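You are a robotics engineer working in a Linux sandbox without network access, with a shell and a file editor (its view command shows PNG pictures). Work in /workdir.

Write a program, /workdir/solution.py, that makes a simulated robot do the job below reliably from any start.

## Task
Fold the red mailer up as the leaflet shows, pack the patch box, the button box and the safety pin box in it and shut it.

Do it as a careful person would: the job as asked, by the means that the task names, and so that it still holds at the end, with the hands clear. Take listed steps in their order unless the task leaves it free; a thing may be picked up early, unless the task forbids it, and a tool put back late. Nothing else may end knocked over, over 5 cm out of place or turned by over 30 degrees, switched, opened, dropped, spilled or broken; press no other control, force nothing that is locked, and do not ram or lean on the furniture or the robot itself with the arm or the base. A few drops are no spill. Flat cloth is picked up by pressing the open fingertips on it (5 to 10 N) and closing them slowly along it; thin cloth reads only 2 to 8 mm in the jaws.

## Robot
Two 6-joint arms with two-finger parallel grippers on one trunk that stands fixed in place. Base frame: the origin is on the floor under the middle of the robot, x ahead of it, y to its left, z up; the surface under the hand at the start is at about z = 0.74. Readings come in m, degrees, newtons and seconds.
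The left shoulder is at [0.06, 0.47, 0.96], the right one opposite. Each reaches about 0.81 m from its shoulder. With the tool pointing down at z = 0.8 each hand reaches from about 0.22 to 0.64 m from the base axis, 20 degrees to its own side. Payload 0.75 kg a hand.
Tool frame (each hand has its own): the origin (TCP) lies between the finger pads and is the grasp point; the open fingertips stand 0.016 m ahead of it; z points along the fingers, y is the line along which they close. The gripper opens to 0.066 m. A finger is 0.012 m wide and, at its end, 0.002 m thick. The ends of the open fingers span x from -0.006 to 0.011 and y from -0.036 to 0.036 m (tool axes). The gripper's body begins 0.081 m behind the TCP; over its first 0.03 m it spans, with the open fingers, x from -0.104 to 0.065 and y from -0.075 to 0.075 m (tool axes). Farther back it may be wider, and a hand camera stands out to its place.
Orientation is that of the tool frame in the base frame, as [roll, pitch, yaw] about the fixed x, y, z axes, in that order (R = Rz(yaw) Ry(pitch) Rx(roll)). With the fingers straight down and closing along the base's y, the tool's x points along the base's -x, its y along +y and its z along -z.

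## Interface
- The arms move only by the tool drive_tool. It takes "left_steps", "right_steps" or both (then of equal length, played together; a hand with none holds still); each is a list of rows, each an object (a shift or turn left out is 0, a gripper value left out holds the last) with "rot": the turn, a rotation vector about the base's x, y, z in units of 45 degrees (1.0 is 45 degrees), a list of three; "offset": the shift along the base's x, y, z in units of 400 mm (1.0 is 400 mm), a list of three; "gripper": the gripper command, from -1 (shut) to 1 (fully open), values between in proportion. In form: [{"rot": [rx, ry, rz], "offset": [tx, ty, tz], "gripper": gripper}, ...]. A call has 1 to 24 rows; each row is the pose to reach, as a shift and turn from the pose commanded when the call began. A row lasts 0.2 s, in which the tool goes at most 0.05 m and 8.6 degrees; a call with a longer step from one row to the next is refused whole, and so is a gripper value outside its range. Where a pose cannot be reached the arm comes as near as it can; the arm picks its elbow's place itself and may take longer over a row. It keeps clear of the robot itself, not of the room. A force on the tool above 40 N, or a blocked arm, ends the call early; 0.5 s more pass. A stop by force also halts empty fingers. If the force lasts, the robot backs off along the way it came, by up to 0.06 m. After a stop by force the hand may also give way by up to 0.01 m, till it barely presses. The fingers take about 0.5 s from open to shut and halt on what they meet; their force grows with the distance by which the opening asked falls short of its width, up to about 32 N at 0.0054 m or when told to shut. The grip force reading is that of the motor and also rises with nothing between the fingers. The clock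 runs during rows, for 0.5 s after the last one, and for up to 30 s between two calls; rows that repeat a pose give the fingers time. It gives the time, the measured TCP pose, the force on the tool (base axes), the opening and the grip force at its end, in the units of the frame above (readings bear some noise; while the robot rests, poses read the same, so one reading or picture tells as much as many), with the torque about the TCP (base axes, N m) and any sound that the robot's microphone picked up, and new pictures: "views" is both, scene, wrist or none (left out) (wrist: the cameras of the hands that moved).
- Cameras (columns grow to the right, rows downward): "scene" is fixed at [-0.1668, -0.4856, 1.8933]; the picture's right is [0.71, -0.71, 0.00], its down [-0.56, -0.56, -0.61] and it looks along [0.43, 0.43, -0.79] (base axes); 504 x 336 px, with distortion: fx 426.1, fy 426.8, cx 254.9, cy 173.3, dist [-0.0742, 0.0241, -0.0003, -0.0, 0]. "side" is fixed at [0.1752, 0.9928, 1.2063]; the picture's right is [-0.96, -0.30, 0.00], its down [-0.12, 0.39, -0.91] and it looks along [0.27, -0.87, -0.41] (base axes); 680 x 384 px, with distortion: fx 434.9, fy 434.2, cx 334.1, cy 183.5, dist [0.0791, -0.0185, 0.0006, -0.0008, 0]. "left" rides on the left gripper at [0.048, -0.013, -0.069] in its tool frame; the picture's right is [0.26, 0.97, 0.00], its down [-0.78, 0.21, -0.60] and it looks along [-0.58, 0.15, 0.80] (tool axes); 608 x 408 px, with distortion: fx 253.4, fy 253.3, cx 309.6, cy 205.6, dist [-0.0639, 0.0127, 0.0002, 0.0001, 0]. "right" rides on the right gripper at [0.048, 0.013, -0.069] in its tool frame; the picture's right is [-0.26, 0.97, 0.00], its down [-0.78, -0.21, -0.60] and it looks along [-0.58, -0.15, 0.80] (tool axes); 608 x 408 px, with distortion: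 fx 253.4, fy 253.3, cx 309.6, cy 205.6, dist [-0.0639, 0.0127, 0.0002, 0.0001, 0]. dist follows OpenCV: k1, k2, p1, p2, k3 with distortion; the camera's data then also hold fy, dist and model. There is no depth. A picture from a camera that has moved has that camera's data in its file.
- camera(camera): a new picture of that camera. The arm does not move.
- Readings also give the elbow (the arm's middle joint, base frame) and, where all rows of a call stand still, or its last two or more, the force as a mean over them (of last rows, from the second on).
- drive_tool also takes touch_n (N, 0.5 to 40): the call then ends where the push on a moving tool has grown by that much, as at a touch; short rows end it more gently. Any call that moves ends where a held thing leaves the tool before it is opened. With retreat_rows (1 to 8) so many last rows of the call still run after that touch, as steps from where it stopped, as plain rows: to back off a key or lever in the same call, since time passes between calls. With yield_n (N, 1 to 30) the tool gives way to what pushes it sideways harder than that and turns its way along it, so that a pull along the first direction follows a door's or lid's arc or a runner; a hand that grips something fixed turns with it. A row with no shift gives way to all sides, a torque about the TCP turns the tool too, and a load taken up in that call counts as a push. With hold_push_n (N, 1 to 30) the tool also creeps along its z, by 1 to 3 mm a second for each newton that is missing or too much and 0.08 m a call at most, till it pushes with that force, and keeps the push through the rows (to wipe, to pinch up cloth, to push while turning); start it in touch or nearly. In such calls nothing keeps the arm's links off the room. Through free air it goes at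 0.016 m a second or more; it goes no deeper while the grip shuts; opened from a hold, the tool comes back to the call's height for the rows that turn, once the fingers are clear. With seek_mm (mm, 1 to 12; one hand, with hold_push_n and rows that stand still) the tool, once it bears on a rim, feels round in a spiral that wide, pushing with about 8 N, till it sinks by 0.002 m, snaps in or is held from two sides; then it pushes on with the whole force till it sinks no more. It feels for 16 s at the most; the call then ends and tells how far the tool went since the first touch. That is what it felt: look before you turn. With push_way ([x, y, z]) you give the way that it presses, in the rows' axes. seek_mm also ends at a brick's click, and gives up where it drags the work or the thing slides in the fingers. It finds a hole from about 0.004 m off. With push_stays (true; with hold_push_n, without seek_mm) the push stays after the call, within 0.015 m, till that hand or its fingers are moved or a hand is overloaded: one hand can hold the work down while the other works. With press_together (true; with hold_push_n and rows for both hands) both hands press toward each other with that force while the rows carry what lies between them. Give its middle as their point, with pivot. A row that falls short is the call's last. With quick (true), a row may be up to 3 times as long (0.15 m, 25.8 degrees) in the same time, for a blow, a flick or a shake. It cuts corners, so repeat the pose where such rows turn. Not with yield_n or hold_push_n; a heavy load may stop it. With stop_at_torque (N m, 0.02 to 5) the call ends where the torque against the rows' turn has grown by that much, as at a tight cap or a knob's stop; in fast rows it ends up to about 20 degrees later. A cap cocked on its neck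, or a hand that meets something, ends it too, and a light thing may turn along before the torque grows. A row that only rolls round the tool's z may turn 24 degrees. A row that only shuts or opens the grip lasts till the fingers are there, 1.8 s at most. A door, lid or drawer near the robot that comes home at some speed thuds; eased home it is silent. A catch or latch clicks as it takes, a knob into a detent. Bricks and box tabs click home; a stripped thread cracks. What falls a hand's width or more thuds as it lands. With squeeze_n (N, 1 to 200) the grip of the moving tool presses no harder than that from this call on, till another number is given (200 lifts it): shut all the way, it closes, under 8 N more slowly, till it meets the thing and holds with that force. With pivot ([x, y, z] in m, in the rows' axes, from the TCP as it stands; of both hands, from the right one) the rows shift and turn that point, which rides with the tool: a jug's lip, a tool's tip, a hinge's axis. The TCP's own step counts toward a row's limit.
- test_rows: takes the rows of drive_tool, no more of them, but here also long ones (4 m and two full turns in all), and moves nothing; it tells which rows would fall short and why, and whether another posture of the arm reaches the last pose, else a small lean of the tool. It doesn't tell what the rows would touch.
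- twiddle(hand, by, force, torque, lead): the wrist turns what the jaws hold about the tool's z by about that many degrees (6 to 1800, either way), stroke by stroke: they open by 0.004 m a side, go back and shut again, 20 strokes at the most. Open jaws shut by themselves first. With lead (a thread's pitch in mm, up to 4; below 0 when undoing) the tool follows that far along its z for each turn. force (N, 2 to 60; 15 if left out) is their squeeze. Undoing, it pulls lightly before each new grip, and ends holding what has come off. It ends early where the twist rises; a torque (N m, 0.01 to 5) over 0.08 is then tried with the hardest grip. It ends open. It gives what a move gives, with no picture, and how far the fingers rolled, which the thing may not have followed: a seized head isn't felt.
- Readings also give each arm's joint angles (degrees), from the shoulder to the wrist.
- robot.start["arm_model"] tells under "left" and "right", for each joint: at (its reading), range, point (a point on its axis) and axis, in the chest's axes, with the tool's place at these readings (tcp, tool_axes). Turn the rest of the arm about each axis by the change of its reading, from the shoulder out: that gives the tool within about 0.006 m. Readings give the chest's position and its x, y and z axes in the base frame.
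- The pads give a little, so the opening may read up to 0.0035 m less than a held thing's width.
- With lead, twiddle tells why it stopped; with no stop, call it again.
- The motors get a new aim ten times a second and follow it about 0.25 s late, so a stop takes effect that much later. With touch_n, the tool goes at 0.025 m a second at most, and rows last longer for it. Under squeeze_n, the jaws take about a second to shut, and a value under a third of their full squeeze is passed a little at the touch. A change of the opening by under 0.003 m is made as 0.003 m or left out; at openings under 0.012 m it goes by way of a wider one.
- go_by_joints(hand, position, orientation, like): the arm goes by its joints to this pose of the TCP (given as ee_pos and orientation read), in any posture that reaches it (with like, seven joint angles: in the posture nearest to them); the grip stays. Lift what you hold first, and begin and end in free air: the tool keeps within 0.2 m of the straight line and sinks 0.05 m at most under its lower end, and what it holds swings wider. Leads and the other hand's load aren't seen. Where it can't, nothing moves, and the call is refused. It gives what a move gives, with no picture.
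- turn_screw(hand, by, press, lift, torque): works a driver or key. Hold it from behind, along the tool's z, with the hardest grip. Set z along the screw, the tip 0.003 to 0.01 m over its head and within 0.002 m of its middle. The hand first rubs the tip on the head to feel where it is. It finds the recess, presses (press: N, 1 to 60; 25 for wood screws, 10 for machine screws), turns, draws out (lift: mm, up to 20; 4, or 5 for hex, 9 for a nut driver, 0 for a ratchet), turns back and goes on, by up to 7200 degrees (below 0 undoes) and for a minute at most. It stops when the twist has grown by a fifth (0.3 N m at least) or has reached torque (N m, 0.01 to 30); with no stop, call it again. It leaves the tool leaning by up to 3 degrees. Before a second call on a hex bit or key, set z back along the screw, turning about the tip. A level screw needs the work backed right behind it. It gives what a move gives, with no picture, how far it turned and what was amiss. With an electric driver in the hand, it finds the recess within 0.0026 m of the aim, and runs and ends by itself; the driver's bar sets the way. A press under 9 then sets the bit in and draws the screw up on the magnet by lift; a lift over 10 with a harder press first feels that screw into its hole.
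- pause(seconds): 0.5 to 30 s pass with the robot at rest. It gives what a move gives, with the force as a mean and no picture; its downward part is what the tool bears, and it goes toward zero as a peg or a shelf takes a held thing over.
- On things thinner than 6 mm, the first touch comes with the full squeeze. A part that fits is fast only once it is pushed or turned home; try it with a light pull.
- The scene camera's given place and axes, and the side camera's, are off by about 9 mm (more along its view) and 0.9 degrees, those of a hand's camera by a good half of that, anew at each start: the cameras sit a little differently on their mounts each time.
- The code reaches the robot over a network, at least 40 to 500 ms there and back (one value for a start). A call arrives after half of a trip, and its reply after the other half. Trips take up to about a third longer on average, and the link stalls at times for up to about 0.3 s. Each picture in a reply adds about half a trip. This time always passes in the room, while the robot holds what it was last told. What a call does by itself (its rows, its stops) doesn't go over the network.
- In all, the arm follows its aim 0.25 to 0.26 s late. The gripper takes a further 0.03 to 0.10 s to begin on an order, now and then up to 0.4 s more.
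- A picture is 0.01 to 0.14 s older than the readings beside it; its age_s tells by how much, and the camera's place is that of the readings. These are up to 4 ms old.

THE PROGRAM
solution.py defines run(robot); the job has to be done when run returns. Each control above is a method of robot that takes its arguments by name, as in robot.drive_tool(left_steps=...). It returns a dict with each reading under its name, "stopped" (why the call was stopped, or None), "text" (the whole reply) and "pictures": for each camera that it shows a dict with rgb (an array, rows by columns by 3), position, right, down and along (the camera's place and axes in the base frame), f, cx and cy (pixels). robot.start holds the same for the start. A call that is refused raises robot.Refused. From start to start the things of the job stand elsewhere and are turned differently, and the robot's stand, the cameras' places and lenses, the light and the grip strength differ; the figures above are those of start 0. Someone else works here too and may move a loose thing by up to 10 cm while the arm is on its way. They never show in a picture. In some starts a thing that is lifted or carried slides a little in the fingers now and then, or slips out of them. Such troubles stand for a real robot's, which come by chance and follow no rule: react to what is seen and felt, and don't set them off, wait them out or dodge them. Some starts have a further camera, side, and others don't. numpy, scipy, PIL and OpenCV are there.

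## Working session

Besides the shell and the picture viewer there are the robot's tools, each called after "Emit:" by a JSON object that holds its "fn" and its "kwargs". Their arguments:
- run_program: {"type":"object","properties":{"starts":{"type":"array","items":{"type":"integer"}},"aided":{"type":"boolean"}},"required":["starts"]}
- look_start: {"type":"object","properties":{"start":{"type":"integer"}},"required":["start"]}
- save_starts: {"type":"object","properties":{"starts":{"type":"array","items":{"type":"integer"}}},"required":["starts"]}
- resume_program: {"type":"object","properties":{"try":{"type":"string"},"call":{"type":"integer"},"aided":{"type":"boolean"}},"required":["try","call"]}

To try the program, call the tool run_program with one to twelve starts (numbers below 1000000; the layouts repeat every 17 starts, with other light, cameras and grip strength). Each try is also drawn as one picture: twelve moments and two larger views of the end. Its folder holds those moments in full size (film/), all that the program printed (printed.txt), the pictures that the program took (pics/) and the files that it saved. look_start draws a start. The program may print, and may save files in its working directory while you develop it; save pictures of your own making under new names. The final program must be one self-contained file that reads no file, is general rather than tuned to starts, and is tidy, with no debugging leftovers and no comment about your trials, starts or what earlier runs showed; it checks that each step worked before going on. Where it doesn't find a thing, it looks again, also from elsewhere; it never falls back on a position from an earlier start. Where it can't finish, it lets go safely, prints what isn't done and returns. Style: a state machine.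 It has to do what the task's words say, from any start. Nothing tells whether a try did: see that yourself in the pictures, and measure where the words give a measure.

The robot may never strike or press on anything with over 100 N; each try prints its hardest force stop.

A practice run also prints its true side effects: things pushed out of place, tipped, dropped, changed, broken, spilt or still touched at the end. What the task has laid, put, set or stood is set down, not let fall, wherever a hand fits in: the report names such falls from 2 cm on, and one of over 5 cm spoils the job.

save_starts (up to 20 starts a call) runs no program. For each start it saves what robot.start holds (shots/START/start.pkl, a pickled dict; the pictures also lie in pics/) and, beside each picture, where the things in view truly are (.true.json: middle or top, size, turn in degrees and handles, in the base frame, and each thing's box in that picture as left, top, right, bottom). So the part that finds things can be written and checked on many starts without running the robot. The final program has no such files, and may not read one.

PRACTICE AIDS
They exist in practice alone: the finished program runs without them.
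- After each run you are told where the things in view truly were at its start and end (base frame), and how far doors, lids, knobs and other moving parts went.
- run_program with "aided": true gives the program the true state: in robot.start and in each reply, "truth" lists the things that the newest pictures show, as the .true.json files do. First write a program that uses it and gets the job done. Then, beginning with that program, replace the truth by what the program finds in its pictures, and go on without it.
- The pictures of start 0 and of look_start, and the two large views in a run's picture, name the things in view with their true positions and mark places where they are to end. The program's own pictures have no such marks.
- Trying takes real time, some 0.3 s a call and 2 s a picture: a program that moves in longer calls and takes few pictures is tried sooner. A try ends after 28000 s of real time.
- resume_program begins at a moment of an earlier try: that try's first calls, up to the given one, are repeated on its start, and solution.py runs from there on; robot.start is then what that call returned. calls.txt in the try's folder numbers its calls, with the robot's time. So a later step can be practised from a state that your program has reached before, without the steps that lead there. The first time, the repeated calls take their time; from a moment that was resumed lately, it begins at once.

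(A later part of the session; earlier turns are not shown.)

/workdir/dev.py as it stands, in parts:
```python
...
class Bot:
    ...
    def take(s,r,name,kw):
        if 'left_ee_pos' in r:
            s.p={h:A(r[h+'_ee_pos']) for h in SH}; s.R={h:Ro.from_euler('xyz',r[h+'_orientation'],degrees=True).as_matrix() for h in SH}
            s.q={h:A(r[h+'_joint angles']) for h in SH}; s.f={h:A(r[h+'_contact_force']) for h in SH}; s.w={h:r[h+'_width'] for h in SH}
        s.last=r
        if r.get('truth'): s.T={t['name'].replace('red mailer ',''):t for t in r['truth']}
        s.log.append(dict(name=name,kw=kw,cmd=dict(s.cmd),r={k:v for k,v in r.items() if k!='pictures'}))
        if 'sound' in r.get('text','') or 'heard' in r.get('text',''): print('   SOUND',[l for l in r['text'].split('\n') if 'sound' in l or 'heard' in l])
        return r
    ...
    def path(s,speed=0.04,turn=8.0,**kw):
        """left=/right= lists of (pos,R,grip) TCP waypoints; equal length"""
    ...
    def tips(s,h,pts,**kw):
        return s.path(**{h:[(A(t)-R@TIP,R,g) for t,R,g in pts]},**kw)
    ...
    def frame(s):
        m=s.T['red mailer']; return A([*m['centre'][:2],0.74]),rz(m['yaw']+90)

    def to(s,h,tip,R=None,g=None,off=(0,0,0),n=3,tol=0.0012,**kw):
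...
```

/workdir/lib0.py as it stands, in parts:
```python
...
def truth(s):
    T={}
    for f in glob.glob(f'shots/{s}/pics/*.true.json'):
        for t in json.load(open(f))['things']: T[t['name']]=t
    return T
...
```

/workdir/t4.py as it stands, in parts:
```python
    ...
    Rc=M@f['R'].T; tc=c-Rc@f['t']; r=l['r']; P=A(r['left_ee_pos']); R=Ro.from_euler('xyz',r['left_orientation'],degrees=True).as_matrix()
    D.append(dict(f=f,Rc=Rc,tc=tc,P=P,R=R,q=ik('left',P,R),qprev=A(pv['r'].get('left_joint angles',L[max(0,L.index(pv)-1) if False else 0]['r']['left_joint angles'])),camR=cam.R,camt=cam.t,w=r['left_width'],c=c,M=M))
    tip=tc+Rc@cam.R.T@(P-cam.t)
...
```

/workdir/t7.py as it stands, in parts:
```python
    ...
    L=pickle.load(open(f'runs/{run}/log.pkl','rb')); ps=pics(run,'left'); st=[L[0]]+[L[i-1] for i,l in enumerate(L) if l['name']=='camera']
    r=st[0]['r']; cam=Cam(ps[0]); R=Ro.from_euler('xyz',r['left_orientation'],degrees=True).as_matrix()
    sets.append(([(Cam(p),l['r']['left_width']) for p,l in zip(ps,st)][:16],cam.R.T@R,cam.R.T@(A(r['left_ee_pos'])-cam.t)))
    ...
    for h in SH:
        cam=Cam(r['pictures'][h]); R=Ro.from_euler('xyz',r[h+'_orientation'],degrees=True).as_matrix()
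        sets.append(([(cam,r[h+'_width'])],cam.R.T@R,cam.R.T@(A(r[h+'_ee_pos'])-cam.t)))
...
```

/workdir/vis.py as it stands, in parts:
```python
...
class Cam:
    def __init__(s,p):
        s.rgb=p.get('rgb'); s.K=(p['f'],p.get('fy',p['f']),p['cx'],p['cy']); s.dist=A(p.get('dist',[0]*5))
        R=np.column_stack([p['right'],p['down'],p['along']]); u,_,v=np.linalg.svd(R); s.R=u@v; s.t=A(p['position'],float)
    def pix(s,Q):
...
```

```bash
cd /workdir; mkdir -p src
cat > src/a_geometry.py <<'E'
"""Folds a roll-end mailer, packs three small boxes into it and shuts it.

Lengths are in metres and angles in degrees, except in the mailer's own frame, which is in
millimetres: X from the front wall toward the lid, Y to the left, Z up from the table.
"""
import math

import cv2
import numpy as np
from scipy.optimize import least_squares
from scipy.spatial.transform import Rotation

A = np.array
EX, EY, EZ = np.eye(3)
TABLE = 0.74
CARD = 0.003


class Trouble(Exception):
    """A step did not work and cannot be put right."""


def unit(v):
    v = A(v, float)
    return v / np.linalg.norm(v)


def rotm(v):
    return cv2.Rodrigues(A(v, float))[0]


def rotv(R):
    return Rotation.from_matrix(R).as_rotvec()


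def rot(axis, deg):
    return rotm(unit(axis) * math.radians(deg))


def rz(deg):
    return rot(EZ, deg)


def cosd(a):
    return math.cos(math.radians(a))


def sind(a):
    return math.sin(math.radians(a))


def turn_between(R0, R1):
    return math.degrees(np.linalg.norm(rotv(R1 @ R0.T)))


def lean(azimuth, tilt, yaw):
    """The hand pointing down and turned by yaw, then leaned so that it points toward azimuth."""
    return rot([sind(azimuth), -cosd(azimuth), 0], tilt) @ rz(yaw) @ np.diag([-1.0, 1.0, -1.0])


def arc(cx, cy, r, a0, a1):
    return [(cx + r * cosd(a), cy + r * sind(a)) for a in np.linspace(a0, a1, 5)]


def make_panels():
    """name: (parent, point on the crease, its axis, outline), all as the blank lies flat."""
    panels = {}

    def add(name, parent, pivot, axis, outline):
        poly = A(outline, float) / 1000
        if cv2.contourArea(poly.astype('float32'), True) < 0:
            poly = poly[::-1]
        panels[name] = (parent, A([*pivot, 1.5]) / 1000, A(axis, float), poly)

    add('base', None, (0, 0), EZ, [(-59, -98.3), (59, -98.3), (59, 98.3), (-59, 98.3)])
    add('front', 'base', (-59, 0), EY,
        [(-59, -95), (-59, 95), (-132, 95)] + arc(-132, 0, 10, 90, -90) + [(-132, -95)])
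    add('back', 'base', (59, 0), -EY, [(59, -95), (59, 95), (132.2, 95), (132.2, -95)])
    add('lid', 'back', (132.2, 0), -EY, [(132.2, -87.2), (132.2, 87.2), (247, 87.2), (247, -87.2)])
    add('tuck', 'lid', (247, 0), -EY,
        [(247, -82.3), (247, 82.3)] + arc(294.7, 64.3, 18, 90, 0) + arc(294.7, -64.3, 18, 0, -90))
    ear = [(62, 95), (130, 95), (127.5, 125), (114, 149.8), (62, 149.8)]
    wing = [(134, 87.2), (239.5, 87.2), (217, 151), (183, 151), (170, 142), (159.7, 133),
            (147.7, 119.4), (138.3, 104)]
    for side, s in (('l', 1), ('r', -1)):
        for name, parent, y, k, outline in (
                ('fe', 'front', 95, -1, ear), ('be', 'back', 95, 1, ear), ('w', 'lid', 87.2, 1, wing),
                ('o', 'base', 98.3, 1, [(-60.2, 98.3), (60.2, 98.3), (60.2, 171.3), (-60.2, 171.3)]),
                ('t', side + 'o', 171.3, 1, [(-57, 171.3), (57, 171.3), (57, 178.2), (-57, 178.2)]),
                ('i', side + 't', 178.2, 1, [(-56, 178.2), (56, 178.2), (53.2, 248.5), (-53.2, 248.5)])):
            add(side + name, parent, (0, s * y), s * EX, [(k * u, s * v) for u, v in outline])
    return panels


PANELS = make_panels()


def panel_frames(angles):
    """name: (R, t), which take a panel from the flat blank to its place at these crease angles."""
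    frames = {}
    for name, (parent, pivot, axis, _) in PANELS.items():
        if parent is None:
            frames[name] = (np.eye(3), np.zeros(3))
        else:
            R = rot(axis, angles.get(name, 0.0))
            Rp, tp = frames[parent]
            frames[name] = (Rp @ R, tp + Rp @ (pivot - R @ pivot))
    return frames


class Place:
    """Where the mailer's base lies on the table."""

    def __init__(self, x, y, yaw):
        self.x, self.y, self.yaw = x, y, yaw
        self.R, self.t = rz(yaw), A([x, y, TABLE])

    def at(self, *mm):
        return self.t + self.R @ np.ravel(mm) / 1000

    def local(self, p):
        return (A(p) - self.t) @ self.R * 1000


E
cat > src/b_vision.py <<'E'
class View:
    """A picture with its lens and the place of its camera."""

    def __init__(self, picture):
        self.rgb = picture['rgb'].astype('float32')
        f = picture['f']
        self.K = A([[f, 0, picture['cx']], [0, picture.get('fy', f), picture['cy']], [0, 0, 1]])
        self.dist = A(picture.get('dist', [0] * 5), float)
        u, _, v = np.linalg.svd(np.column_stack([picture[k] for k in ('right', 'down', 'along')]))
        self.R, self.t = u @ v, A(picture['position'], float)

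    def pixel(self, Q):
        """Pixels of points that are given in the camera's frame."""
        z = np.maximum(Q[..., 2], 1e-3)
        x, y = Q[..., 0] / z, Q[..., 1] / z
        k1, k2, p1, p2, k3 = self.dist
        r2 = np.minimum(x * x + y * y, 2.5)
        g = 1 + r2 * (k1 + r2 * (k2 + r2 * k3))
        u = x * g + 2 * p1 * x * y + p2 * (r2 + 2 * x * x)
        v = y * g + p1 * (r2 + 2 * y * y) + 2 * p2 * x * y
        return np.stack([self.K[0, 0] * u + self.K[0, 2], self.K[1, 1] * v + self.K[1, 2]], -1)

    def project(self, P):
        return self.pixel((P - self.t) @ self.R)

    def inside(self, uv, margin=4):
        h, w = self.rgb.shape[:2]
        return ((uv[..., 0] > margin) & (uv[..., 0] < w - 1 - margin)
                & (uv[..., 1] > margin) & (uv[..., 1] < h - 1 - margin))

    def sample(self, uv):
        uv = uv.astype('float32')
        return cv2.remap(self.rgb, uv[..., 0], uv[..., 1], cv2.INTER_LINEAR)

    def normals(self, Q, along, outward):
        """Unit normals in the picture of edges that run along `along` through the points Q."""
        uv = self.pixel(Q)
        d = self.pixel(Q + along * 1e-4) - uv
        n = np.column_stack([d[:, 1], -d[:, 0]]) / (np.linalg.norm(d, axis=1, keepdims=True) + 1e-12)
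        return uv, n * np.where(np.sum((self.pixel(Q + outward * 1e-4) - uv) * n, 1) < 0, -1, 1)[:, None]

    def gradients(self, Q, n):
        """How far the pixels move along n when the points Q move by a metre along each axis."""
        uv = self.pixel(Q)
        return np.stack([np.sum((self.pixel(Q + e * 1e-5) - uv) * n, 1) / 1e-5 for e in np.eye(3)], 1)


def redness(c):
    return (c[..., 0] - c[..., 1]) / (c[..., 0] + c[..., 1] + 6)


def is_table(c):
    return (redness(c) < -0.02) & (c[..., 1] > 30) & (c[..., 1] > 0.97 * c[..., 2])


def card_on_table(c):
    """Rates each step of the profiles c as a change from card to table."""
    red, table = redness(c), is_table(c)
    ok = (red[:, :-14] > 0.17) & (red[:, 2:-12] > 0.17) & table[:, 12:-2] & table[:, 14:]
    return np.where(ok, red[:, 5:-9] - red[:, 9:-5], -9), c[..., 0] - c[..., 1]


def finger_on_light(c):
    """Rates each step of the profiles c as a change from a dark finger to something lighter."""
    v = c.max(2)
    dark, light = np.maximum(v[:, :-14], v[:, 2:-12]), np.minimum(v[:, 12:-2], v[:, 14:])
    ok = (dark < 70) & (light > 1.6 * dark + 12)
    return np.where(ok, (v[:, 9:-5] - v[:, 5:-9]) / (light + 5) - 0.1, -9), -v


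def find_edges(view, uv, n, reach, rate):
    """Looks along the normals n for the edge that `rate` describes; gives its pixels and which are found."""
    steps = np.arange(-reach - 4, reach + 4.01, 0.5)
    score, level = rate(view.sample(uv[:, None] + n[:, None] * steps[None, :, None]))
    score = score - 0.003 * abs(steps[7:-7])
    rows, k = np.arange(len(uv)), score.argmax(1)
    window = level[rows[:, None], k[:, None] + np.arange(15)]
    high, low = window[:, :3].mean(1, keepdims=True), window[:, -3:].mean(1, keepdims=True)
    share = np.clip((window - low) / np.maximum(high - low, 1), -0.2, 1.2)
    found = uv + n * (steps[k + 7] + (share.sum(1) - 7.5) * 0.5)[:, None]
    return found, (score[rows, k] > 0) & view.inside(found)


def fit_pose(view, R, t, edges, rate, reaches, slack):
    """Fits the pose (R, t) of a rigid thing in the camera's frame to its edges in the picture."""
    R0, t0 = R, t
    for reach in reaches:
        P, along, outward = edges(-R.T @ t)
        Q = P @ R.T + t
        uv, n = view.normals(Q, along @ R.T, outward @ R.T)
        found, good = find_edges(view, uv, n, reach, rate)
        good &= (Q[:, 2] > 0.02) & view.inside(uv)
        if good.sum() < 15:
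            return None
        P, n, found = P[good], n[good], found[good]
        for _ in range(6):
            Q = P @ R.T + t
            miss = np.sum((found - view.pixel(Q)) * n, 1)
            G = view.gradients(Q, n)
            J = np.hstack([G, np.cross(Q, G)])
            scale = max(0.5, min(reach / 2, 1.5 * np.median(abs(miss))))
            weight = 1 / (1 + (miss / scale) ** 2)
            info = J.T @ (J * weight[:, None])
            gone = np.append(t - R @ R0.T @ t0, rotv(R @ R0.T))
            prior = (2 * scale / np.repeat(slack, 3)) ** 2
            x = np.linalg.solve(info + np.diag(prior), J.T @ (weight * miss) - prior * gone)
            R, t = rotm(x[3:]) @ R, rotm(x[3:]) @ t + x[:3]
    return dict(R=R, t=t, info=info, hits=int((abs(miss) < 1).sum()), found=len(miss))


def make_rim():
    """Points on the outline of the flat blank and their outward normals."""
    shapes = [(p[3] * 1e4).astype('float32') for p in PANELS.values()]
    points, normals = [], []
    for name, (_, _, _, poly) in PANELS.items():
        for a, b in zip(poly, np.roll(poly, -1, 0)):
            length, d = np.linalg.norm(b - a), unit(b - a)
            out, count = A([d[1], -d[0]]), int(length / 0.004) - 1
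            for s in np.linspace(0.004, length - 0.004, count) if count > 1 else [length / 2]:
                p = a + d * s
                covered = any(cv2.pointPolygonTest(shape, tuple((p + out * e) * 1e4), False) >= 0
                              for shape in shapes for e in (0.002, 0.007))
                tab = name in ('li', 'ri') and abs(out[1]) > 0.9 and 0.016 < abs(p[0]) < 0.046
                if not covered and not tab:
                    points.append([*p, 0])
                    normals.append([*out, 0])
    return A(points), A(normals)


RIM, RIM_NORMALS = make_rim()


def blank_edges(eye):
    facing = np.sum((eye - RIM) * RIM_NORMALS, 1) > 0
    return RIM + np.where(facing, CARD / 2, CARD)[:, None] * EZ, np.cross(EZ, RIM_NORMALS), RIM_NORMALS


def fit_blank(view, place):
    """The pose of the flat blank in the camera's frame, if enough of its outline is seen."""
    fit = fit_pose(view, view.R.T @ place.R, view.R.T @ (place.t - view.t), blank_edges, card_on_table,
                   (40, 25, 14, 8, 4, 3), (0.04, 0.15))
    return fit if fit and fit['hits'] > 70 and fit['hits'] > 0.85 * fit['found'] else None


def finger_edges(width):
    """The edges of both fingertips that the hand's camera sees, in the frame of the tips."""
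    points, along, outward = [], [], []
    for s in (1, -1):
        mirror = A([1, s, 1])
        for start, d, steps in (([4.86, 2.29, 0], [0.205, 0.415, -1], np.linspace(3, 25, 12)),
                                ([-4.86, 0, 0], [-0.357, 0.097, -1], np.linspace(3, 25, 12)),
                                ([-4.86, 0, 0], [1, 0, 0], np.linspace(1.5, 8.2, 10))):
            for k in steps:
                p = A(start) + A(d) * k
                points.append((p / 1000 + EY * width / 2) * mirror)
                along.append(A(d) * mirror)
                outward.append(unit(p - [0, 2, -8]) * mirror)
    return A(points), A(along), A(outward)


E
cat > src/c_arm.py <<'E'
PLAY = A([0.22, 1.03, 0.52, 0.42, 0.36, 0.44])
TIP_IN_TOOL = A([0.0045, 0, 0.016])
UPPER_ARM, FOREARM, HAND = A([0.05955, 0, 0.3]), 0.3, 0.1997
OPEN = 0.066


class Arm:
    """One arm: its kinematics, the corrections found for them, its readings and its last command.

    The tip frame has the tool's axes and lies midway between the very ends of the fingers."""

    def __init__(self, side, start):
        self.side, self.sign = side, -1 if side == 'left' else 1
        model = start['arm_model'][side]
        self.shoulder = A(model['point'][1]) + A(start['chest position']).round(3)
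        self.limits = np.delete(A(model['range']), 2, 0)
        self.offsets, self.shift = np.zeros(6), np.zeros(3)
        self.read(start)
        view = View(start['pictures'][side])
        p, R = self.forward(self.q)
        self.lens_R, self.lens_t = R.T @ view.R, R.T @ (view.t - p)
        self.lens_given = self.lens_R, self.lens_t
        self.tip_R, self.tip_t = self.lens_R.T, self.lens_R.T @ (TIP_IN_TOOL - self.lens_t)
        self.grip = OPEN
        self.command, self.aim, self.way, self.bias = (p, R), self.q.copy(), np.zeros(6), np.zeros(6)
        self.goal = self.tip()
        self.sights = []

    def chain(self, q):
        R1 = rz(self.sign * q[0])
        R2 = R1 @ rot(EY, q[1])
        R3 = R2 @ rot(EY, q[2])
        R4 = R3 @ rz(self.sign * q[3])
        R = R4 @ rot(EY, q[4]) @ rz(self.sign * q[5] + 180)
        elbow = self.shoulder + R2 @ UPPER_ARM
        wrist = elbow + R3[:, 2] * FOREARM
        axes = A([self.sign * EZ, R1[:, 1], R1[:, 1], self.sign * R3[:, 2], R4[:, 1], self.sign * R[:, 2]])
        return A([self.shoulder, self.shoulder, elbow, wrist, wrist, wrist]), axes, wrist + R[:, 2] * HAND, R

    def forward(self, q):
        return self.chain(q)[2:]

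    def jacobian(self, q):
        points, axes, p, _ = self.chain(q)
        return np.vstack([np.cross(axes, p - points).T, axes.T]) * math.radians(1)

    def inverse(self, p, R):
        w = p - R[:, 2] * HAND - self.shoulder
        a, b, d = np.linalg.norm(UPPER_ARM), FOREARM, np.linalg.norm(w)
        if d > a + b:
            return None
        azimuth = math.degrees(math.atan2(w[1], w[0]))
        upper = math.degrees(math.acos(w[2] / d) - math.acos((a * a + d * d - b * b) / (2 * a * d)))
        bend = 180 - math.degrees(math.acos((a * a + b * b - d * d) / (2 * a * b)))
        kink = math.degrees(math.atan2(UPPER_ARM[0], UPPER_ARM[2]))
        M = (rz(azimuth) @ rot(EY, upper + bend)).T @ R @ rz(180)
        wrist = np.degrees([math.atan2(M[1, 2], M[0, 2]), math.acos(np.clip(M[2, 2], -1, 1)),
                            math.atan2(M[2, 1], -M[2, 0])])
        return A([self.sign * azimuth, upper - kink, bend + kink,
                  self.sign * wrist[0], wrist[1], self.sign * wrist[2]])

    def read(self, reply):
        """Takes in a reply; the joint angles are sharpened by the finer reading of the tool's pose."""
        q = np.delete(A(reply[self.side + '_joint angles'], float), 2)
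        seen = Rotation.from_euler('xyz', reply[self.side + '_orientation'], degrees=True).as_matrix()
        p, R = self.forward(q)
        weight = np.repeat([1 / 1e-4, 1 / 7e-4], 3)
        J = self.jacobian(q) * weight[:, None]
        miss = np.append(A(reply[self.side + '_ee_pos']) - p, rotv(seen @ R.T)) * weight
        self.q = q + np.linalg.solve(J.T @ J + np.eye(6) / 0.04 ** 2, J.T @ miss)
        self.width = reply[self.side + '_width']
        self.force = A(reply[self.side + '_contact_force'])

    def camera(self, q=None):
        p, R = self.forward((self.q if q is None else q) + self.offsets)
        return p + self.shift + R @ self.lens_t, R @ self.lens_R

    def tip(self, q=None):
        p, R = self.camera(q)
        return p + R @ self.tip_t, R @ self.tip_R

    def solve(self, p, R):
        """The joint readings at which the tip frame truly has this pose, or None."""
        tool = R @ self.tip_R.T @ self.lens_R.T
        q = self.inverse(p - R @ self.tip_R.T @ self.tip_t - tool @ self.lens_t - self.shift, tool)
        if q is None:
            return None
        q = q - self.offsets
        return q if np.all(q > self.limits[:, 0] + 2) and np.all(q < self.limits[:, 1] - 1.5) else None

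    def lead(self, q):
        """The tool pose to command so that the joints, which trail by their friction, come to q."""
        change = q - self.aim
        moves = abs(change) > 0.04
        self.way = np.where(moves, np.sign(change), self.way)
        self.aim = np.where(moves, q, self.aim)
        p, R = self.forward(q + PLAY * self.way)
        return p + self.bias[:3], rotm(self.bias[3:]) @ R

    def learn(self):
        """After a move through free air: what is still amiss goes into the bias of later commands."""
        p, R = self.forward(self.solve(*self.goal))
        p1, R1 = self.forward(self.q)
        self.bias += 0.8 * np.append(p - p1, rotv(R @ R1.T))
        self.aim = self.q.copy()

    def restart(self):
        """After a call that ended early the command lies where the tool has got to."""
        self.command, self.aim = self.forward(self.q), self.q.copy()
        self.way, self.bias, self.goal = np.zeros(6), np.zeros(6), self.tip()

    def find_fingers(self, view):
        fit = fit_pose(view, self.tip_R, self.tip_t, lambda eye: finger_edges(self.width), finger_on_light,
                       (40, 25, 12, 6, 3), (0.005, 0.01))
        if fit and fit['hits'] > 55:
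            self.tip_R, self.tip_t = fit['R'], fit['t']
            self.goal = self.tip()
            return True
        return False


def calibrate(arms, places):
    """Fits joint offsets, camera mounts and the blank's places to all sights of the flat blank."""
    slack = np.concatenate([[0.7, 0.7, 0.8, 2.0, 2.0, 4.0], [0.002] * 3, [0.005] * 3, [0.01] * 3])

    def apply(x):
        for arm, v in zip(arms, x[:15 * len(arms)].reshape(-1, 15) * slack):
            arm.offsets, arm.shift = v[:6], v[6:9]
            arm.lens_t, arm.lens_R = arm.lens_given[1] + v[9:12], rotm(v[12:]) @ arm.lens_given[0]
        return [Place(p.x + v[0] / 100, p.y + v[1] / 100, p.yaw + v[2])
                for p, v in zip(places, x[15 * len(arms):].reshape(-1, 3))]

    def misses(x):
        moved, out = apply(x), [x[:15 * len(arms)], x[15 * len(arms):] / 10]
        for arm in arms:
            for q, index, fit, root in arm.sights:
                t, R = arm.camera(q)
                dR = R.T @ moved[index].R @ fit['R'].T
                out.append(root @ np.append(R.T @ (moved[index].t - t) - dR @ fit['t'], rotv(dR)))
        return np.concatenate(out)

    best = least_squares(misses, np.zeros(15 * len(arms) + 3 * len(places)), loss='soft_l1', f_scale=2,
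                         max_nfev=12, diff_step=None)
    places = apply(best.x)
    for arm in arms:
        arm.goal = arm.tip(arm.aim)
    return places


def sight(arm, view, place, index):
    """Notes how the camera of this arm sees the flat blank, for the calibration."""
    fit = fit_blank(view, place)
    if fit:
        spread = np.linalg.inv(fit['info']) * 0.8 ** 2 + np.diag([3e-4 ** 2] * 3 + [1e-3 ** 2] * 3)
        arm.sights.append((arm.q.copy(), index, fit, np.linalg.cholesky(np.linalg.inv(spread)).T))
    return fit


class Rig:
    """Both arms, moved along paths of their true fingertips."""

    def __init__(self, robot):
        self.robot = robot
        self.left, self.right = Arm('left', robot.start), Arm('right', robot.start)
        self.arms = (self.left, self.right)
        self.heard = []

    def take(self, reply):
        for arm in self.arms:
            arm.read(reply)
        self.heard += [line for line in reply['text'].split('\n') if 'sound' in line or 'heard' in line]
        return reply

    def look(self, arm):
        view = View(self.robot.camera(camera=arm.side)['pictures'][arm.side])
        view.t, view.R = arm.camera()
        return view

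    def move(self, paths, step=0.025, turn=6.0, **options):
        """paths: for each arm the same number of waypoints (point, axes, opening); None keeps a value.

        Tells whether the move ran to its end."""
        rows = {arm: [] for arm in paths}
        last = {arm: (*arm.goal, arm.grip) for arm in paths}
        for points in zip(*paths.values()):
            ends = {arm: [old if new is None else new for new, old in zip(point, last[arm])]
                    for arm, point in zip(paths, points)}
            count = max(max(1, math.ceil(np.linalg.norm(p - last[arm][0]) / step - 1e-3),
                            math.ceil(turn_between(last[arm][1], R) / turn - 1e-3))
                        for arm, (p, R, _) in ends.items())
            for arm, (p, R, grip) in ends.items():
                p0, R0, grip0 = last[arm]
                for s in np.arange(1, count + 1) / count:
                    pose = p0 + (p - p0) * s, rotm(rotv(R @ R0.T) * s) @ R0
                    q = arm.solve(*pose)
                    if q is None:
                        raise Trouble(f'the {arm.side} hand cannot reach {pose[0].round(3)}')
                    rows[arm].append((pose, q, grip0 + (grip - grip0) * s))
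            last = ends
        total = len(next(iter(rows.values())))
        size = math.ceil(total / math.ceil(total / 24))
        for first in range(0, total, size):
            steps = {}
            for arm in paths:
                p0, R0 = arm.command
                steps[arm.side + '_steps'] = []
                for arm.goal, q, arm.grip in rows[arm][first:first + size]:
                    arm.command = p, R = self.within_row(arm.command, arm.lead(q))
                    steps[arm.side + '_steps'].append(dict(
                        offset=((p - p0) / 0.4).tolist(), rot=(rotv(R @ R0.T) / math.radians(45)).tolist(),
                        gripper=float(np.clip(2 * arm.grip / OPEN - 1, -1, 1))))
            reply = self.take(self.robot.drive_tool(**steps, **options))
            if reply['stopped'] or 'short by' in reply['text']:
                for arm in paths:
                    arm.restart()
                return False
        return True

    @staticmethod
    def within_row(old, new):
        share = min(1, 0.049 / (np.linalg.norm(new[0] - old[0]) + 1e-9),
                    8.5 / (turn_between(old[1], new[1]) + 1e-9))
        return old[0] + (new[0] - old[0]) * share, rotm(rotv(new[1] @ old[1].T) * share) @ old[1]

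    def go(self, arm, p=None, R=None, grip=None, **options):
        return self.move({arm: [(p, R, grip)]}, **options)

    def settle(self, *arms, within=0.001):
        """Takes out what is left of the error of hands that hang in free air."""
        for _ in range(3):
            off = [arm for arm in arms if np.linalg.norm(arm.tip()[0] - arm.goal[0]) > within
                   or turn_between(arm.tip()[1], arm.goal[1]) > 1.2]
            if not off:
                return
            for arm in off:
                arm.learn()
            self.move({arm: [(None, None, None)] for arm in off})


E
cat > lab.py <<'E'
"dev harness: logging robot proxy, truth, checkpoints"
import pickle, contextlib, glob, time, traceback, numpy as np
np.set_printoptions(precision=1,suppress=True,linewidth=170)
class Proxy:
    def __init__(s,robot,n0=0):
        s._r=robot; s.start=robot.start; s.Refused=robot.Refused; s.n=n0; s.log=[]; s.T={}; s.note('start',{},robot.start)
    def note(s,name,kw,r):
        if r.get('truth'): s.T={t['name'].replace('red mailer ',''):t for t in r['truth']}
        s.log.append(dict(n=s.n,name=name,kw=kw,r={k:v for k,v in r.items() if k!='pictures'}))
        if r.get('stopped'): print('   [%d] stopped:'%s.n,r['stopped'][:140])
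        for l in r.get('text','').split('\n'):
            if 'short by' in l or 'sound' in l or 'heard' in l: print('   [%d]'%s.n,l[:200])
    def __getattr__(s,name):
        if name.startswith('_'): raise AttributeError(name)
        def f(**kw):
            s.n+=1; r=getattr(s._r,name)(**kw); s.note(name,kw,r); return r
        return f
    def angles(s,tag=''):
        m=s.T.get('red mailer',{})
        print('[%d]'%s.n,tag,m.get('centre'),m.get('yaw',-90)+90,m.get('tilt'),{short(k):v['now'] for k,v in s.T.items() if abs(v.get('now',0))>0.9})
def short(k):
    k=k.replace(' wall','').replace('lid wing','wing'); w=k.split()
    return k if len(w)==1 else ''.join(x[0] for x in w)
def save(job,name):
    rig=getattr(job,'rig',job); r=rig.robot; rig.robot=None
    import copy
    pickle.dump((r.n,freeze(job)),open(f'ck_{name}.pkl','wb')); rig.robot=r; print('CHECKPOINT',name,'call',r.n)
def freeze(o,memo=None):
    memo={} if memo is None else memo
    if id(o) in memo: return memo[id(o)]
    if isinstance(o,dict): return {k:freeze(v,memo) for k,v in o.items()}
    if isinstance(o,(list,tuple)): return type(o)(freeze(v,memo) for v in o)
    if hasattr(o,'__dict__') and not callable(o):
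        d=memo[id(o)]={'__cls':type(o).__name__}; d.update({k:freeze(v,memo) for k,v in o.__dict__.items()}); return d
    return o
def thaw(o,G,memo=None):
    memo={} if memo is None else memo
    if id(o) in memo: return memo[id(o)]
    if isinstance(o,dict):
        if '__cls' in o:
            x=memo[id(o)]=object.__new__(G[o['__cls']]); x.__dict__.update({k:thaw(v,G,memo) for k,v in o.items() if k!='__cls'}); return x
        return {k:thaw(v,G,memo) for k,v in o.items()}
    if isinstance(o,(list,tuple)): return type(o)(thaw(v,G,memo) for v in o)
    return o
def load(run,name,P,G):
    n,o=pickle.load(open(glob.glob(f'/workdir/runs/{run}/ck_{name}.pkl')[0],'rb')); job=thaw(o,G); rig=getattr(job,'rig',job); rig.robot=P
    if P is not None: P.n=n
    return job
def main(robot,body):
    with open('out.txt','w',buffering=1) as f, contextlib.redirect_stdout(f):
        P=Proxy(robot); t=time.time()
        try: body(P)
        except Exception: traceback.print_exc(file=f)
        finally: pickle.dump(P.log,open('log.pkl','wb')); print('real time %.0f s'%(time.time()-t))
E
cat > mk.sh <<'E'
#!/bin/bash
# usage: mk.sh < body(P) ; src/*.py + experiment body -> solution.py
cd /workdir; cat src/*.py > core.py
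{ cat core.py; echo "
import sys; sys.path.insert(0,'/workdir')
import lab
def run(robot): lab.main(robot,body)"; cat; } > solution.py
python3 -c "import solution"
E
cat > exp_cal.py <<'E'
def truth_place(P):
    m=P.T['red mailer']; return Place(m['centre'][0],m['centre'][1],m['yaw']+90)
def aim_camera(arm,eye,target,roll):
    "tip pose that puts the camera near eye, with target in the upper middle of the picture"
    d=unit(target-eye); az=math.degrees(math.atan2(d[1],d[0])); tilt=math.degrees(math.acos(-d[2]))
    R=lean(az,tilt,roll)@rot(EY,12)
    return eye+R@A([-.045,0,.085]),R
def err(arm):
    p,R=arm.tip(); return np.append((p-arm.goal[0])*1000,np.degrees(rotv(R@arm.goal[1].T)))
E
cat exp_cal.py - <<'E' | ./mk.sh
def body(P):
    rig=Rig(P); L,Rr=rig.arms; pl=truth_place(P)
    for a in rig.arms: print(a.find_fingers(View(P.start['pictures'][a.side])))
    rng=np.random.default_rng(0)
    for arm in rig.arms:
        if arm is Rr: rig.go(L,A([.33,.42,1.0]),lean(0,0,0))
        k=0
        while k<8:
            c=pl.at(30,0 if arm is L else -100,0)
            eye=c+A([rng.uniform(-.12,.05),rng.uniform(-.15,.12) if arm is L else rng.uniform(-.3,-.05),rng.uniform(.2,.33)])
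            p,R=aim_camera(arm,eye,c,rng.uniform(-60,60)+(-20 if arm is L else 50)); q=arm.solve(p,R)
            if q is None or q[4]<25 or abs(q[5])>120 or q[1]>62: continue
            k+=1; rig.go(arm,p,R); e0=err(arm); rig.settle(arm); f=sight(arm,rig.look(arm),pl,0); print(e0,err(arm),f and f['hits'])
    t=time.time(); pl2,=calibrate(rig.arms,[pl]); print(time.time()-t,pl2.x,pl2.y,pl2.yaw,pl.x,pl.y,pl.yaw)
    for a in rig.arms:
        print(a.offsets,a.shift*1000,(a.lens_t-a.lens_given[1])*1000)
        for q,i,f,root in a.sights:
            t,R=a.camera(q); Rc=pl2.R@f['R'].T; tc=pl2.t-Rc@f['t']; print('  ',(tc+Rc@a.tip_t-a.tip(q)[0])*1000,np.degrees(rotv(Rc@R.T)))
    rig.place=pl2; lab.save(rig,'cal')
import time
E
```

```text
(no output)
```

Emit:
{"fn": "run_program", "kwargs": {"starts": [0], "aided": true}}

```text
start 0: the program ran to its end; ended at 0 s after 0 calls; force stops 0; side effects: none; picture: runs/006_start0/film.png
truly, at the start (base frame, m): red mailer middle [0.361, 0.286, 0.741], turned -74.0 degrees; patch box middle [0.398, -0.048, 0.748], turned -84.0 degrees; red mailer inside top [0.365, 0.287, 0.743], turned -74.0 degrees; button box middle [0.298, -0.054, 0.748], turned -105.0 degrees; safety pin box middle [0.476, -0.035, 0.748], turned -108.0 degrees; red mailer front wall middle [0.27, 0.26, 0.741], turned to 0.0 degrees (shut 90.0, open 0.0); red mailer right front ear middle [0.304, 0.143, 0.741], turned to -0.0 degrees (shut 90.0, open 0.0); red mailer right outer wall middle [0.398, 0.156, 0.741], turned to -0.0 degrees (shut 90.0, open 0.0); red mailer back wall middle [0.453, 0.312, 0.741], turned to -0.0 degrees (shut 90.0, open 0.0); red mailer right inner wall middle [0.42, 0.08, 0.741], turned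 to 0.0 degrees (shut 90.0, open 0.0); red mailer right wall top middle [0.409, 0.118, 0.741], turned to 0.0 degrees (shut 90.0, open 0.0); red mailer left front ear middle [0.237, 0.377, 0.741], turned to -0.0 degrees (shut 90.0, open 0.0); red mailer right back ear middle [0.485, 0.195, 0.741], turned to 0.0 degrees (shut 90.0, open 0.0); red mailer left outer wall middle [0.324, 0.416, 0.741], turned to -0.0 degrees (shut 90.0, open 0.0); red mailer left back ear middle [0.418, 0.428, 0.741], turned to 0.0 degrees (shut 90.0, open 0.0); red mailer left wall top middle [0.313, 0.454, 0.741], turned to 0.0 degrees (shut 90.0, open 0.0)
truly, at the end (base frame, m): red mailer middle [0.361, 0.286, 0.741], turned -74.0 degrees; patch box middle [0.398, -0.048, 0.748], turned -84.0 degrees; red mailer inside top [0.365, 0.287, 0.743], turned -74.0 degrees; button box middle [0.298, -0.054, 0.748], turned -105.0 degrees; safety pin box middle [0.476, -0.035, 0.748], turned -108.0 degrees; red mailer front wall middle [0.27, 0.26, 0.741], turned to 0.0 degrees (shut 90.0, open 0.0); red mailer right front ear middle [0.304, 0.143, 0.741], turned to -0.0 degrees (shut 90.0, open 0.0); red mailer right outer wall middle [0.398, 0.156, 0.741], turned to -0.0 degrees (shut 90.0, open 0.0); red mailer back wall middle [0.453, 0.312, 0.741], turned to -0.0 degrees (shut 90.0, open 0.0); red mailer right inner wall middle [0.42, 0.08, 0.741], turned to 0.0 degrees (shut 90.0, open 0.0); red mailer right wall top middle [0.409, 0.118, 0.741], turned to 0.0 degrees (shut 90.0, open 0.0); red mailer left front ear middle [0.237, 0.377, 0.741], turned to -0.0 degrees (shut 90.0, open 0.0); red mailer right back ear middle [0.485, 0.195, 0.741], turned to 0.0 degrees (shut 90.0, open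 0.0); red mailer left outer wall middle [0.324, 0.416, 0.741], turned to -0.0 degrees (shut 90.0, open 0.0); red mailer left back ear middle [0.418, 0.428, 0.741], turned to 0.0 degrees (shut 90.0, open 0.0); red mailer left wall top middle [0.313, 0.454, 0.741], turned to 0.0 degrees (shut 90.0, open 0.0)
truly, parts that move: red mailer front wall turns from 90 (shut) to 0 (open) degrees: 0 at the start, 0 to 0 on the way, 0 at the end; red mailer right front ear turns from 90 (shut) to 0 (open) degrees: -0 at the start, -0 to -0 on the way, -0 at the end; red mailer right outer wall turns from 90 (shut) to 0 (open) degrees: -0 at the start, -0 to -0 on the way, -0 at the end; red mailer back wall turns from 90 (shut) to 0 (open) degrees: -0 at the start, -0 to -0 on the way, -0 at the end; red mailer right inner wall turns from 90 (shut) to 0 (open) degrees: 0 at the start, 0 to 0 on the way, 0 at the end; red mailer right wall top turns from 90 (shut) to 0 (open) degrees: 0 at the start, 0 to 0 on the way, 0 at the end; red mailer left front ear turns from 90 (shut) to 0 (open) degrees: -0 at the start, -0 to -0 on the way, -0 at the end; red mailer right back ear turns from 90 (shut) to 0 (open) degrees: 0 at the start, 0 to 0 on the way, 0 at the end
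```

```bash
cd /workdir; cat runs/006*/out.txt; tail -1 runs/006*/calls.txt
```

```text
False
False
Traceback (most recent call last):
  File "/workdir/lab.py", line 52, in main
    try: body(P)
         ~~~~^^^
  File "solution.py", line 549, in body
    k+=1; rig.go(arm,p,R); e0=err(arm); rig.settle(arm); f=sight(arm,rig.look(arm),pl,0); print(e0,err(arm),f and f['hits'])
          ~~~~~~^^^^^^^^^
  File "solution.py", line 510, in go
    return self.move({arm: [(p, R, grip)]}, **options)
           ~~~~~~~~~^^^^^^^^^^^^^^^^^^^^^^^^^^^^^^^^^^
  File "solution.py", line 481, in move
    raise Trouble(f'the {arm.side} hand cannot reach {pose[0].round(3)}')
<run_path>.Trouble: the left hand cannot reach [0.3 0.3 1. ]
real time 0 stail: cannot open 'runs/006*/calls.txt' for reading: No such file or directory
```

```bash
cd /workdir; python3 - <<'E'
from core import *
import pickle
r=pickle.load(open('shots/0/start.pkl','rb'))
a=Arm('left',r); print(a.q,a.lens_t,a.tip_t,a.limits.tolist(),a.solve(*a.tip()))
v=View(r['pictures']['left'])
f=fit_pose(v,a.tip_R,a.tip_t,lambda eye: finger_edges(a.width), finger_on_light,(40, 25, 12, 6, 3), (0.005, 0.01)); print(f and (f['hits'],f['found'],f['t']))
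E
```

```text
[ 57.32303706  -1.51489824  88.29264158 -14.93638435  93.71284375
 -42.50480301] [-0.04549019 -0.00048632 -0.05611545] [-0.03918623 -0.04799615  0.06213456] [[-175.0, 175.0], [-104.0, 70.0], [2.0, 178.0], [-175.0, 175.0], [-105.0, 126.0], [-175.0, 175.0]] [ 57.32303706  -1.51489824  88.29264158 -14.93638435  93.71284375
 -42.50480301]
None
```

```bash
cd /workdir; sed -i 's/rz(self.sign \* q\[5\] + 180)/rz(self.sign * q[5])/; s/\.T @ R @ rz(180)/.T @ R/' src/c_arm.py
cat > mock.py <<'E'
"kinematic stand-in for offline path checks (no physics, no pictures)"
import pickle, numpy as np, core, lib0
from scipy.spatial.transform import Rotation as Ro
class Mock:
    class Refused(Exception): pass
    def __init__(s,start=0,rig=None):
        s.start=pickle.load(open(f'/workdir/shots/{start}/start.pkl','rb')); s.start['truth']=list(lib0.truth(start).values())
        s.a={h:core.Arm(h,s.start) for h in ('left','right')}; s.state={k:v for k,v in s.start.items() if k not in('arm_model',)}; s.g={'left':1,'right':1}; s.trace=[]
        if rig:
            for a in rig.arms: s.a[a.side].command=a.command; s.a[a.side].q=a.q.copy(); s.g[a.side]=a.grip/.033-1
            s.update()
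    def update(s):
        for h,a in s.a.items():
            p,R=a.forward(a.q); s.state.update({h+'_ee_pos':p.tolist(),h+'_orientation':Ro.from_matrix(R).as_euler('xyz',degrees=True).tolist(),h+'_joint angles':np.insert(a.q,2,0).tolist(),h+'_width':(s.g[h]+1)*.033})
    def drive_tool(s,**kw):
        for h,a in s.a.items():
            p0,R0=a.command
            for row in kw.get(h+'_steps') or []:
                a.command=(p0+np.array(row['offset'])*.4,core.rotm(np.array(row['rot'])*np.pi/4)@R0); q=a.inverse(*a.command); s.g[h]=row['gripper']
                if q is None or np.any(q<a.limits[:,0]) or np.any(q>a.limits[:,1]): print('MOCK: out of reach',h,q); continue
                if abs(q-a.q).max()>25: print('MOCK: jump',h,a.q,q)
                a.q=np.clip(a.q,q-core.PLAY,q+core.PLAY)
        s.update(); return dict(s.state)
    def camera(s,camera): return dict(s.state)
    def pause(s,seconds): return dict(s.state)
E
cat > dry.sh <<'E'
#!/bin/bash
cd /workdir; python3 -c "
import solution,mock,lab
solution.body(lab.Proxy(mock.Mock(${1:-0})))"
E
chmod +x dry.sh
python3 - <<'E'
s=open('/workdir/solution.py').read(); i=s.index('def truth_place'); open('/tmp/body.py','w').write(s[i:].replace("lab.save(rig,'cal')","lab.save(rig,'cal') if P.n>20 and 'Mock' not in str(P._r) else 0"))
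E
./mk.sh < /tmp/body.py; ./dry.sh 2>&1 | tail -30 | cut -c1-150
```

```text
True
True
[-0. -0.  0.  0. -0.  0.] [-0. -0.  0.  0. -0.  0.] None
[ 0.  0.  0. -0.  0.  0.] [ 0.  0.  0. -0.  0.  0.] None
[ 0. -0.  0.  0.  0.  0.] [ 0. -0.  0.  0.  0.  0.] None
[ 0. -0.  0. -0.  0.  0.] [ 0. -0.  0. -0.  0.  0.] None
[-0. -0.  0. -0.  0.  0.] [-0. -0.  0. -0.  0.  0.] 278
[ 0. -0.  0. -0. -0.  0.] [ 0. -0.  0. -0. -0.  0.] None
[ 0. -0.  0. -0.  0.  0.] [ 0. -0.  0. -0.  0.  0.] None
[ 0. -0.  0. -0. -0.  0.] [ 0. -0.  0. -0. -0.  0.] None
[ 0. -0.  0. -0.  0. -0.] [ 0. -0.  0. -0.  0. -0.] None
[ 0. -0.  0.  0.  0. -0.] [ 0. -0.  0.  0.  0. -0.] None
[ 0.  0.  0.  0.  0. -0.] [ 0.  0.  0.  0.  0. -0.] None
[-0. -0.  0. -0. -0.  0.] [-0. -0.  0. -0. -0.  0.] None
[-0.  0.  0. -0. -0.  0.] [-0.  0.  0. -0. -0.  0.] None
[ 0.  0. -0. -0.  0. -0.] [ 0.  0. -0. -0.  0. -0.] None
[ 0.  0. -0. -0. -0.  0.] [ 0.  0. -0. -0. -0.  0.] None
[ 0. -0. -0.  0. -0.  0.] [ 0. -0. -0.  0. -0.  0.] None
0.06244254112243652 0.36607951495627195 0.2971387209118253 16.128727603095804 0.361 0.286 16.0
[ 0.3 -1.9 -1.9  1.8 -0.2 -2.5] [-0.2 -0.4  2.2] [ -1.4   2.4 -14.5]
   [ 7.5 69.6 70.6] [-17.1   8.    2.1]
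[ 0.  0.  0.  0. -0. -0.] [ 0. -0. -0.] [0. 0. 0.]
```

Emit:
{"fn": "run_program", "kwargs": {"starts": [0], "aided": true}}

```text
start 0: the program ran to its end; ended at 91 s after 74 calls; force stops 0; side effects: none; picture: runs/007_start0/film.png
truly, at the start (base frame, m): red mailer middle [0.361, 0.286, 0.741], turned -74.0 degrees; patch box middle [0.398, -0.048, 0.748], turned -84.0 degrees; red mailer inside top [0.365, 0.287, 0.743], turned -74.0 degrees; button box middle [0.298, -0.054, 0.748], turned -105.0 degrees; safety pin box middle [0.476, -0.035, 0.748], turned -108.0 degrees; red mailer front wall middle [0.27, 0.26, 0.741], turned to 0.0 degrees (shut 90.0, open 0.0); red mailer right front ear middle [0.304, 0.143, 0.741], turned to -0.0 degrees (shut 90.0, open 0.0); red mailer right outer wall middle [0.398, 0.156, 0.741], turned to -0.0 degrees (shut 90.0, open 0.0); red mailer back wall middle [0.453, 0.312, 0.741], turned to -0.0 degrees (shut 90.0, open 0.0); red mailer right inner wall middle [0.42, 0.08, 0.741], turned to 0.0 degrees (shut 90.0, open 0.0); red mailer right wall top middle [0.409, 0.118, 0.741], turned to 0.0 degrees (shut 90.0, open 0.0); red mailer left front ear middle [0.237, 0.377, 0.741], turned to -0.0 degrees (shut 90.0, open 0.0); red mailer right back ear middle [0.485, 0.195, 0.741], turned to 0.0 degrees (shut 90.0, open 0.0); red mailer left outer wall middle [0.324, 0.416, 0.741], turned to -0.0 degrees (shut 90.0, open 0.0); red mailer left back ear middle [0.418, 0.428, 0.741], turned to 0.0 degrees (shut 90.0, open 0.0); red mailer left wall top middle [0.313, 0.454, 0.741], turned to 0.0 degrees (shut 90.0, open 0.0)
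truly, at the end (base frame, m): red mailer middle [0.361, 0.286, 0.741], turned -74.0 degrees; patch box middle [0.398, -0.048, 0.748], turned -84.0 degrees; red mailer inside top [0.365, 0.287, 0.743], turned -74.0 degrees; button box middle [0.298, -0.054, 0.748], turned -105.0 degrees; safety pin box middle [0.476, -0.035, 0.748], turned -108.0 degrees; red mailer left outer wall middle [0.324, 0.416, 0.741], turned to -0.0 degrees (shut 90.0, open 0.0); red mailer right inner wall middle [0.42, 0.08, 0.741], turned to 0.0 degrees (shut 90.0, open 0.0); red mailer left wall top middle [0.313, 0.454, 0.741], turned to 0.0 degrees (shut 90.0, open 0.0); red mailer left inner wall middle [0.302, 0.492, 0.741], turned to 0.0 degrees (shut 90.0, open 0.0); red mailer left back ear middle [0.418, 0.428, 0.741], turned to 0.0 degrees (shut 90.0, open 0.0); red mailer right wall top middle [0.409, 0.118, 0.741], turned to 0.0 degrees (shut 90.0, open 0.0); red mailer left front ear middle [0.237, 0.377, 0.741], turned to -0.0 degrees (shut 90.0, open 0.0); red mailer right outer wall middle [0.398, 0.156, 0.741], turned to -0.0 degrees (shut 90.0, open 0.0); red mailer back wall middle [0.453, 0.312, 0.741], turned to -0.0 degrees (shut 90.0, open 0.0); red mailer front wall middle [0.27, 0.26, 0.741], turned to 0.0 degrees (shut 90.0, open 0.0); red mailer left lid wing middle [0.512, 0.448, 0.741], turned to 0.0 degrees (shut 90.0, open 0.0)
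truly, parts that move: red mailer front wall turns from 90 (shut) to 0 (open) degrees: 0 at the start, 0 to 0 on the way, 0 at the end; red mailer right front ear turns from 90 (shut) to 0 (open) degrees: -0 at the start, -0 to -0 on the way, -0 at the end; red mailer right outer wall turns from 90 (shut) to 0 (open) degrees: -0 at the start, -0 to -0 on the way, -0 at the end; red mailer back wall turns from 90 (shut) to 0 (open) degrees: -0 at the start, -0 to -0 on the way, -0 at the end; red mailer right inner wall turns from 90 (shut) to 0 (open) degrees: 0 at the start, 0 to 0 on the way, 0 at the end; red mailer right wall top turns from 90 (shut) to 0 (open) degrees: 0 at the start, 0 to 0 on the way, 0 at the end; red mailer left front ear turns from 90 (shut) to 0 (open) degrees: -0 at the start, -0 to -0 on the way, -0 at the end; red mailer right back ear turns from 90 (shut) to 0 (open) degrees: 0 at the start, 0 to 0 on the way, 0 at the end
```

```bash
cd /workdir; cat runs/007*/out.txt
```

```text
True
True
[-1.8  1.8 -3.1  0.   1.5 -0.1] [-1.9 -1.5  1.3 -0.2  0.   0.6] 168
[ 0.7 -2.6  2.2 -0.6 -0.9  1.1] [-0.9  0.1  0.5  0.1 -0.2 -0.5] 194
[-0.3  0.1  2.5 -0.   0.8 -1.1] [-0.4  0.2  0.7  0.1  0.2 -0. ] 210
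[-2.5 -1.4 -1.9 -0.3 -0.3  0.6] [ 0.4  2.8 -2.2  0.1  0.  -0.1] 182
[ 4.   0.3  3.   0.5 -1.2 -0.8] [-0.9  1.4 -0.9 -0.1  0.4  0.4] 254
[-1.9 -0.2 -1.   0.3  0.5  0.6] [ 1.1  1.9 -0.9  0.4 -0.1 -0.2] 198
[ 0.5  3.4 -2.6 -0.5  0.8 -0.1] [-0.6 -0.2 -0.5  0.2 -0.1  0.5] 200
[-0.9 -1.7  4.8 -0.4 -0.  -0.1] [ 1.4  1.1 -0.3  0.1 -0.1  0.3] 215
[-1.7 -2.5 -7.5 -0.1  1.  -0.2] [-0.   0.2  0.5 -0.2 -0.3  0.5] 267
[-0.1  0.7  2.5  0.5 -0.2  0.2] [ 0.3 -0.4  1.6 -0.3  0.2 -0.1] 258
[ 0.5  0.5  3.1 -0.7  0.4  1.3] [-0.8 -0.1  1.1  0.1  0.1  0.2] 262
[ 1.   0.7  1.7 -1.2  0.3  0.4] [-1.2  1.   0.7  0.5 -0.1  0.1] 287
[-2.  -0.7 -0.4  0.  -0.1 -0.4] [-0.3  0.6  0.4  0.3  0.4  0.1] 293
[-1.1 -2.1 -1.4 -0.1  0.1 -0.3] [-0.5 -0.3 -3.3 -0.3 -0.3 -0.3] 264
[ 0.4  2.9 -1.9  1.  -1.4 -0.7] [ 3.3 -0.  -1.9 -0.1 -1.   0.4] 200
[1.  1.2 2.9 0.6 1.3 0.6] [-1.6 -2.7  0.5 -0.5 -0.4  0.9] 283
0.7212772369384766 0.36328944028797044 0.28699635651504485 15.725784841929803 0.361 0.286 16.0
[ 0.3  0.1 -0.2 -0.6 -0.7  0.3] [-0.5  1.  -0.6] [ 3.2  4.9 -1. ]
   [-0.1 -0.4 -0.1] [0.2 0.1 0.1]
   [-0.2  0.2 -0.4] [-0.  -0.1 -0. ]
   [ 0.  -0.9  0.2] [ 0.  -0.1  0.1]
   [ 0.1 -0.   0.3] [ 0.  0. -0.]
   [-0.5  0.3 -0.4] [ 0.1 -0.1 -0. ]
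   [0.1 0.5 0.2] [-0.1 -0.1 -0. ]
   [ 0.2 -0.5 -0.2] [0.1 0.  0. ]
   [-0.2  0.5  0.1] [-0. -0.  0.]
[-0.8 -0.1 -0.   2.5 -0.2  1.4] [ 0.5 -1.   0.2] [2.8 0.9 3.3]
   [ 0.2  0.3 -0. ] [ 0.1  0.  -0.1]
   [-0.3 -0.1 -0.1] [-0.   0.   0.1]
   [0.1 0.2 0.3] [ 0.1 -0.1  0. ]
   [-0.1 -0.4  0.3] [-0.  0.  0.]
   [ 0.8 -0.7 -0. ] [ 0.  0. -0.]
   [-0.1  0.2  0.3] [-0.   0.   0.1]
   [ 0.3 -0.1 -1. ] [ 0.   0.1 -0. ]
   [ 0.1 -0.  -0.1] [ 0.   0.  -0.1]
CHECKPOINT cal call 74
real time 73 s
```

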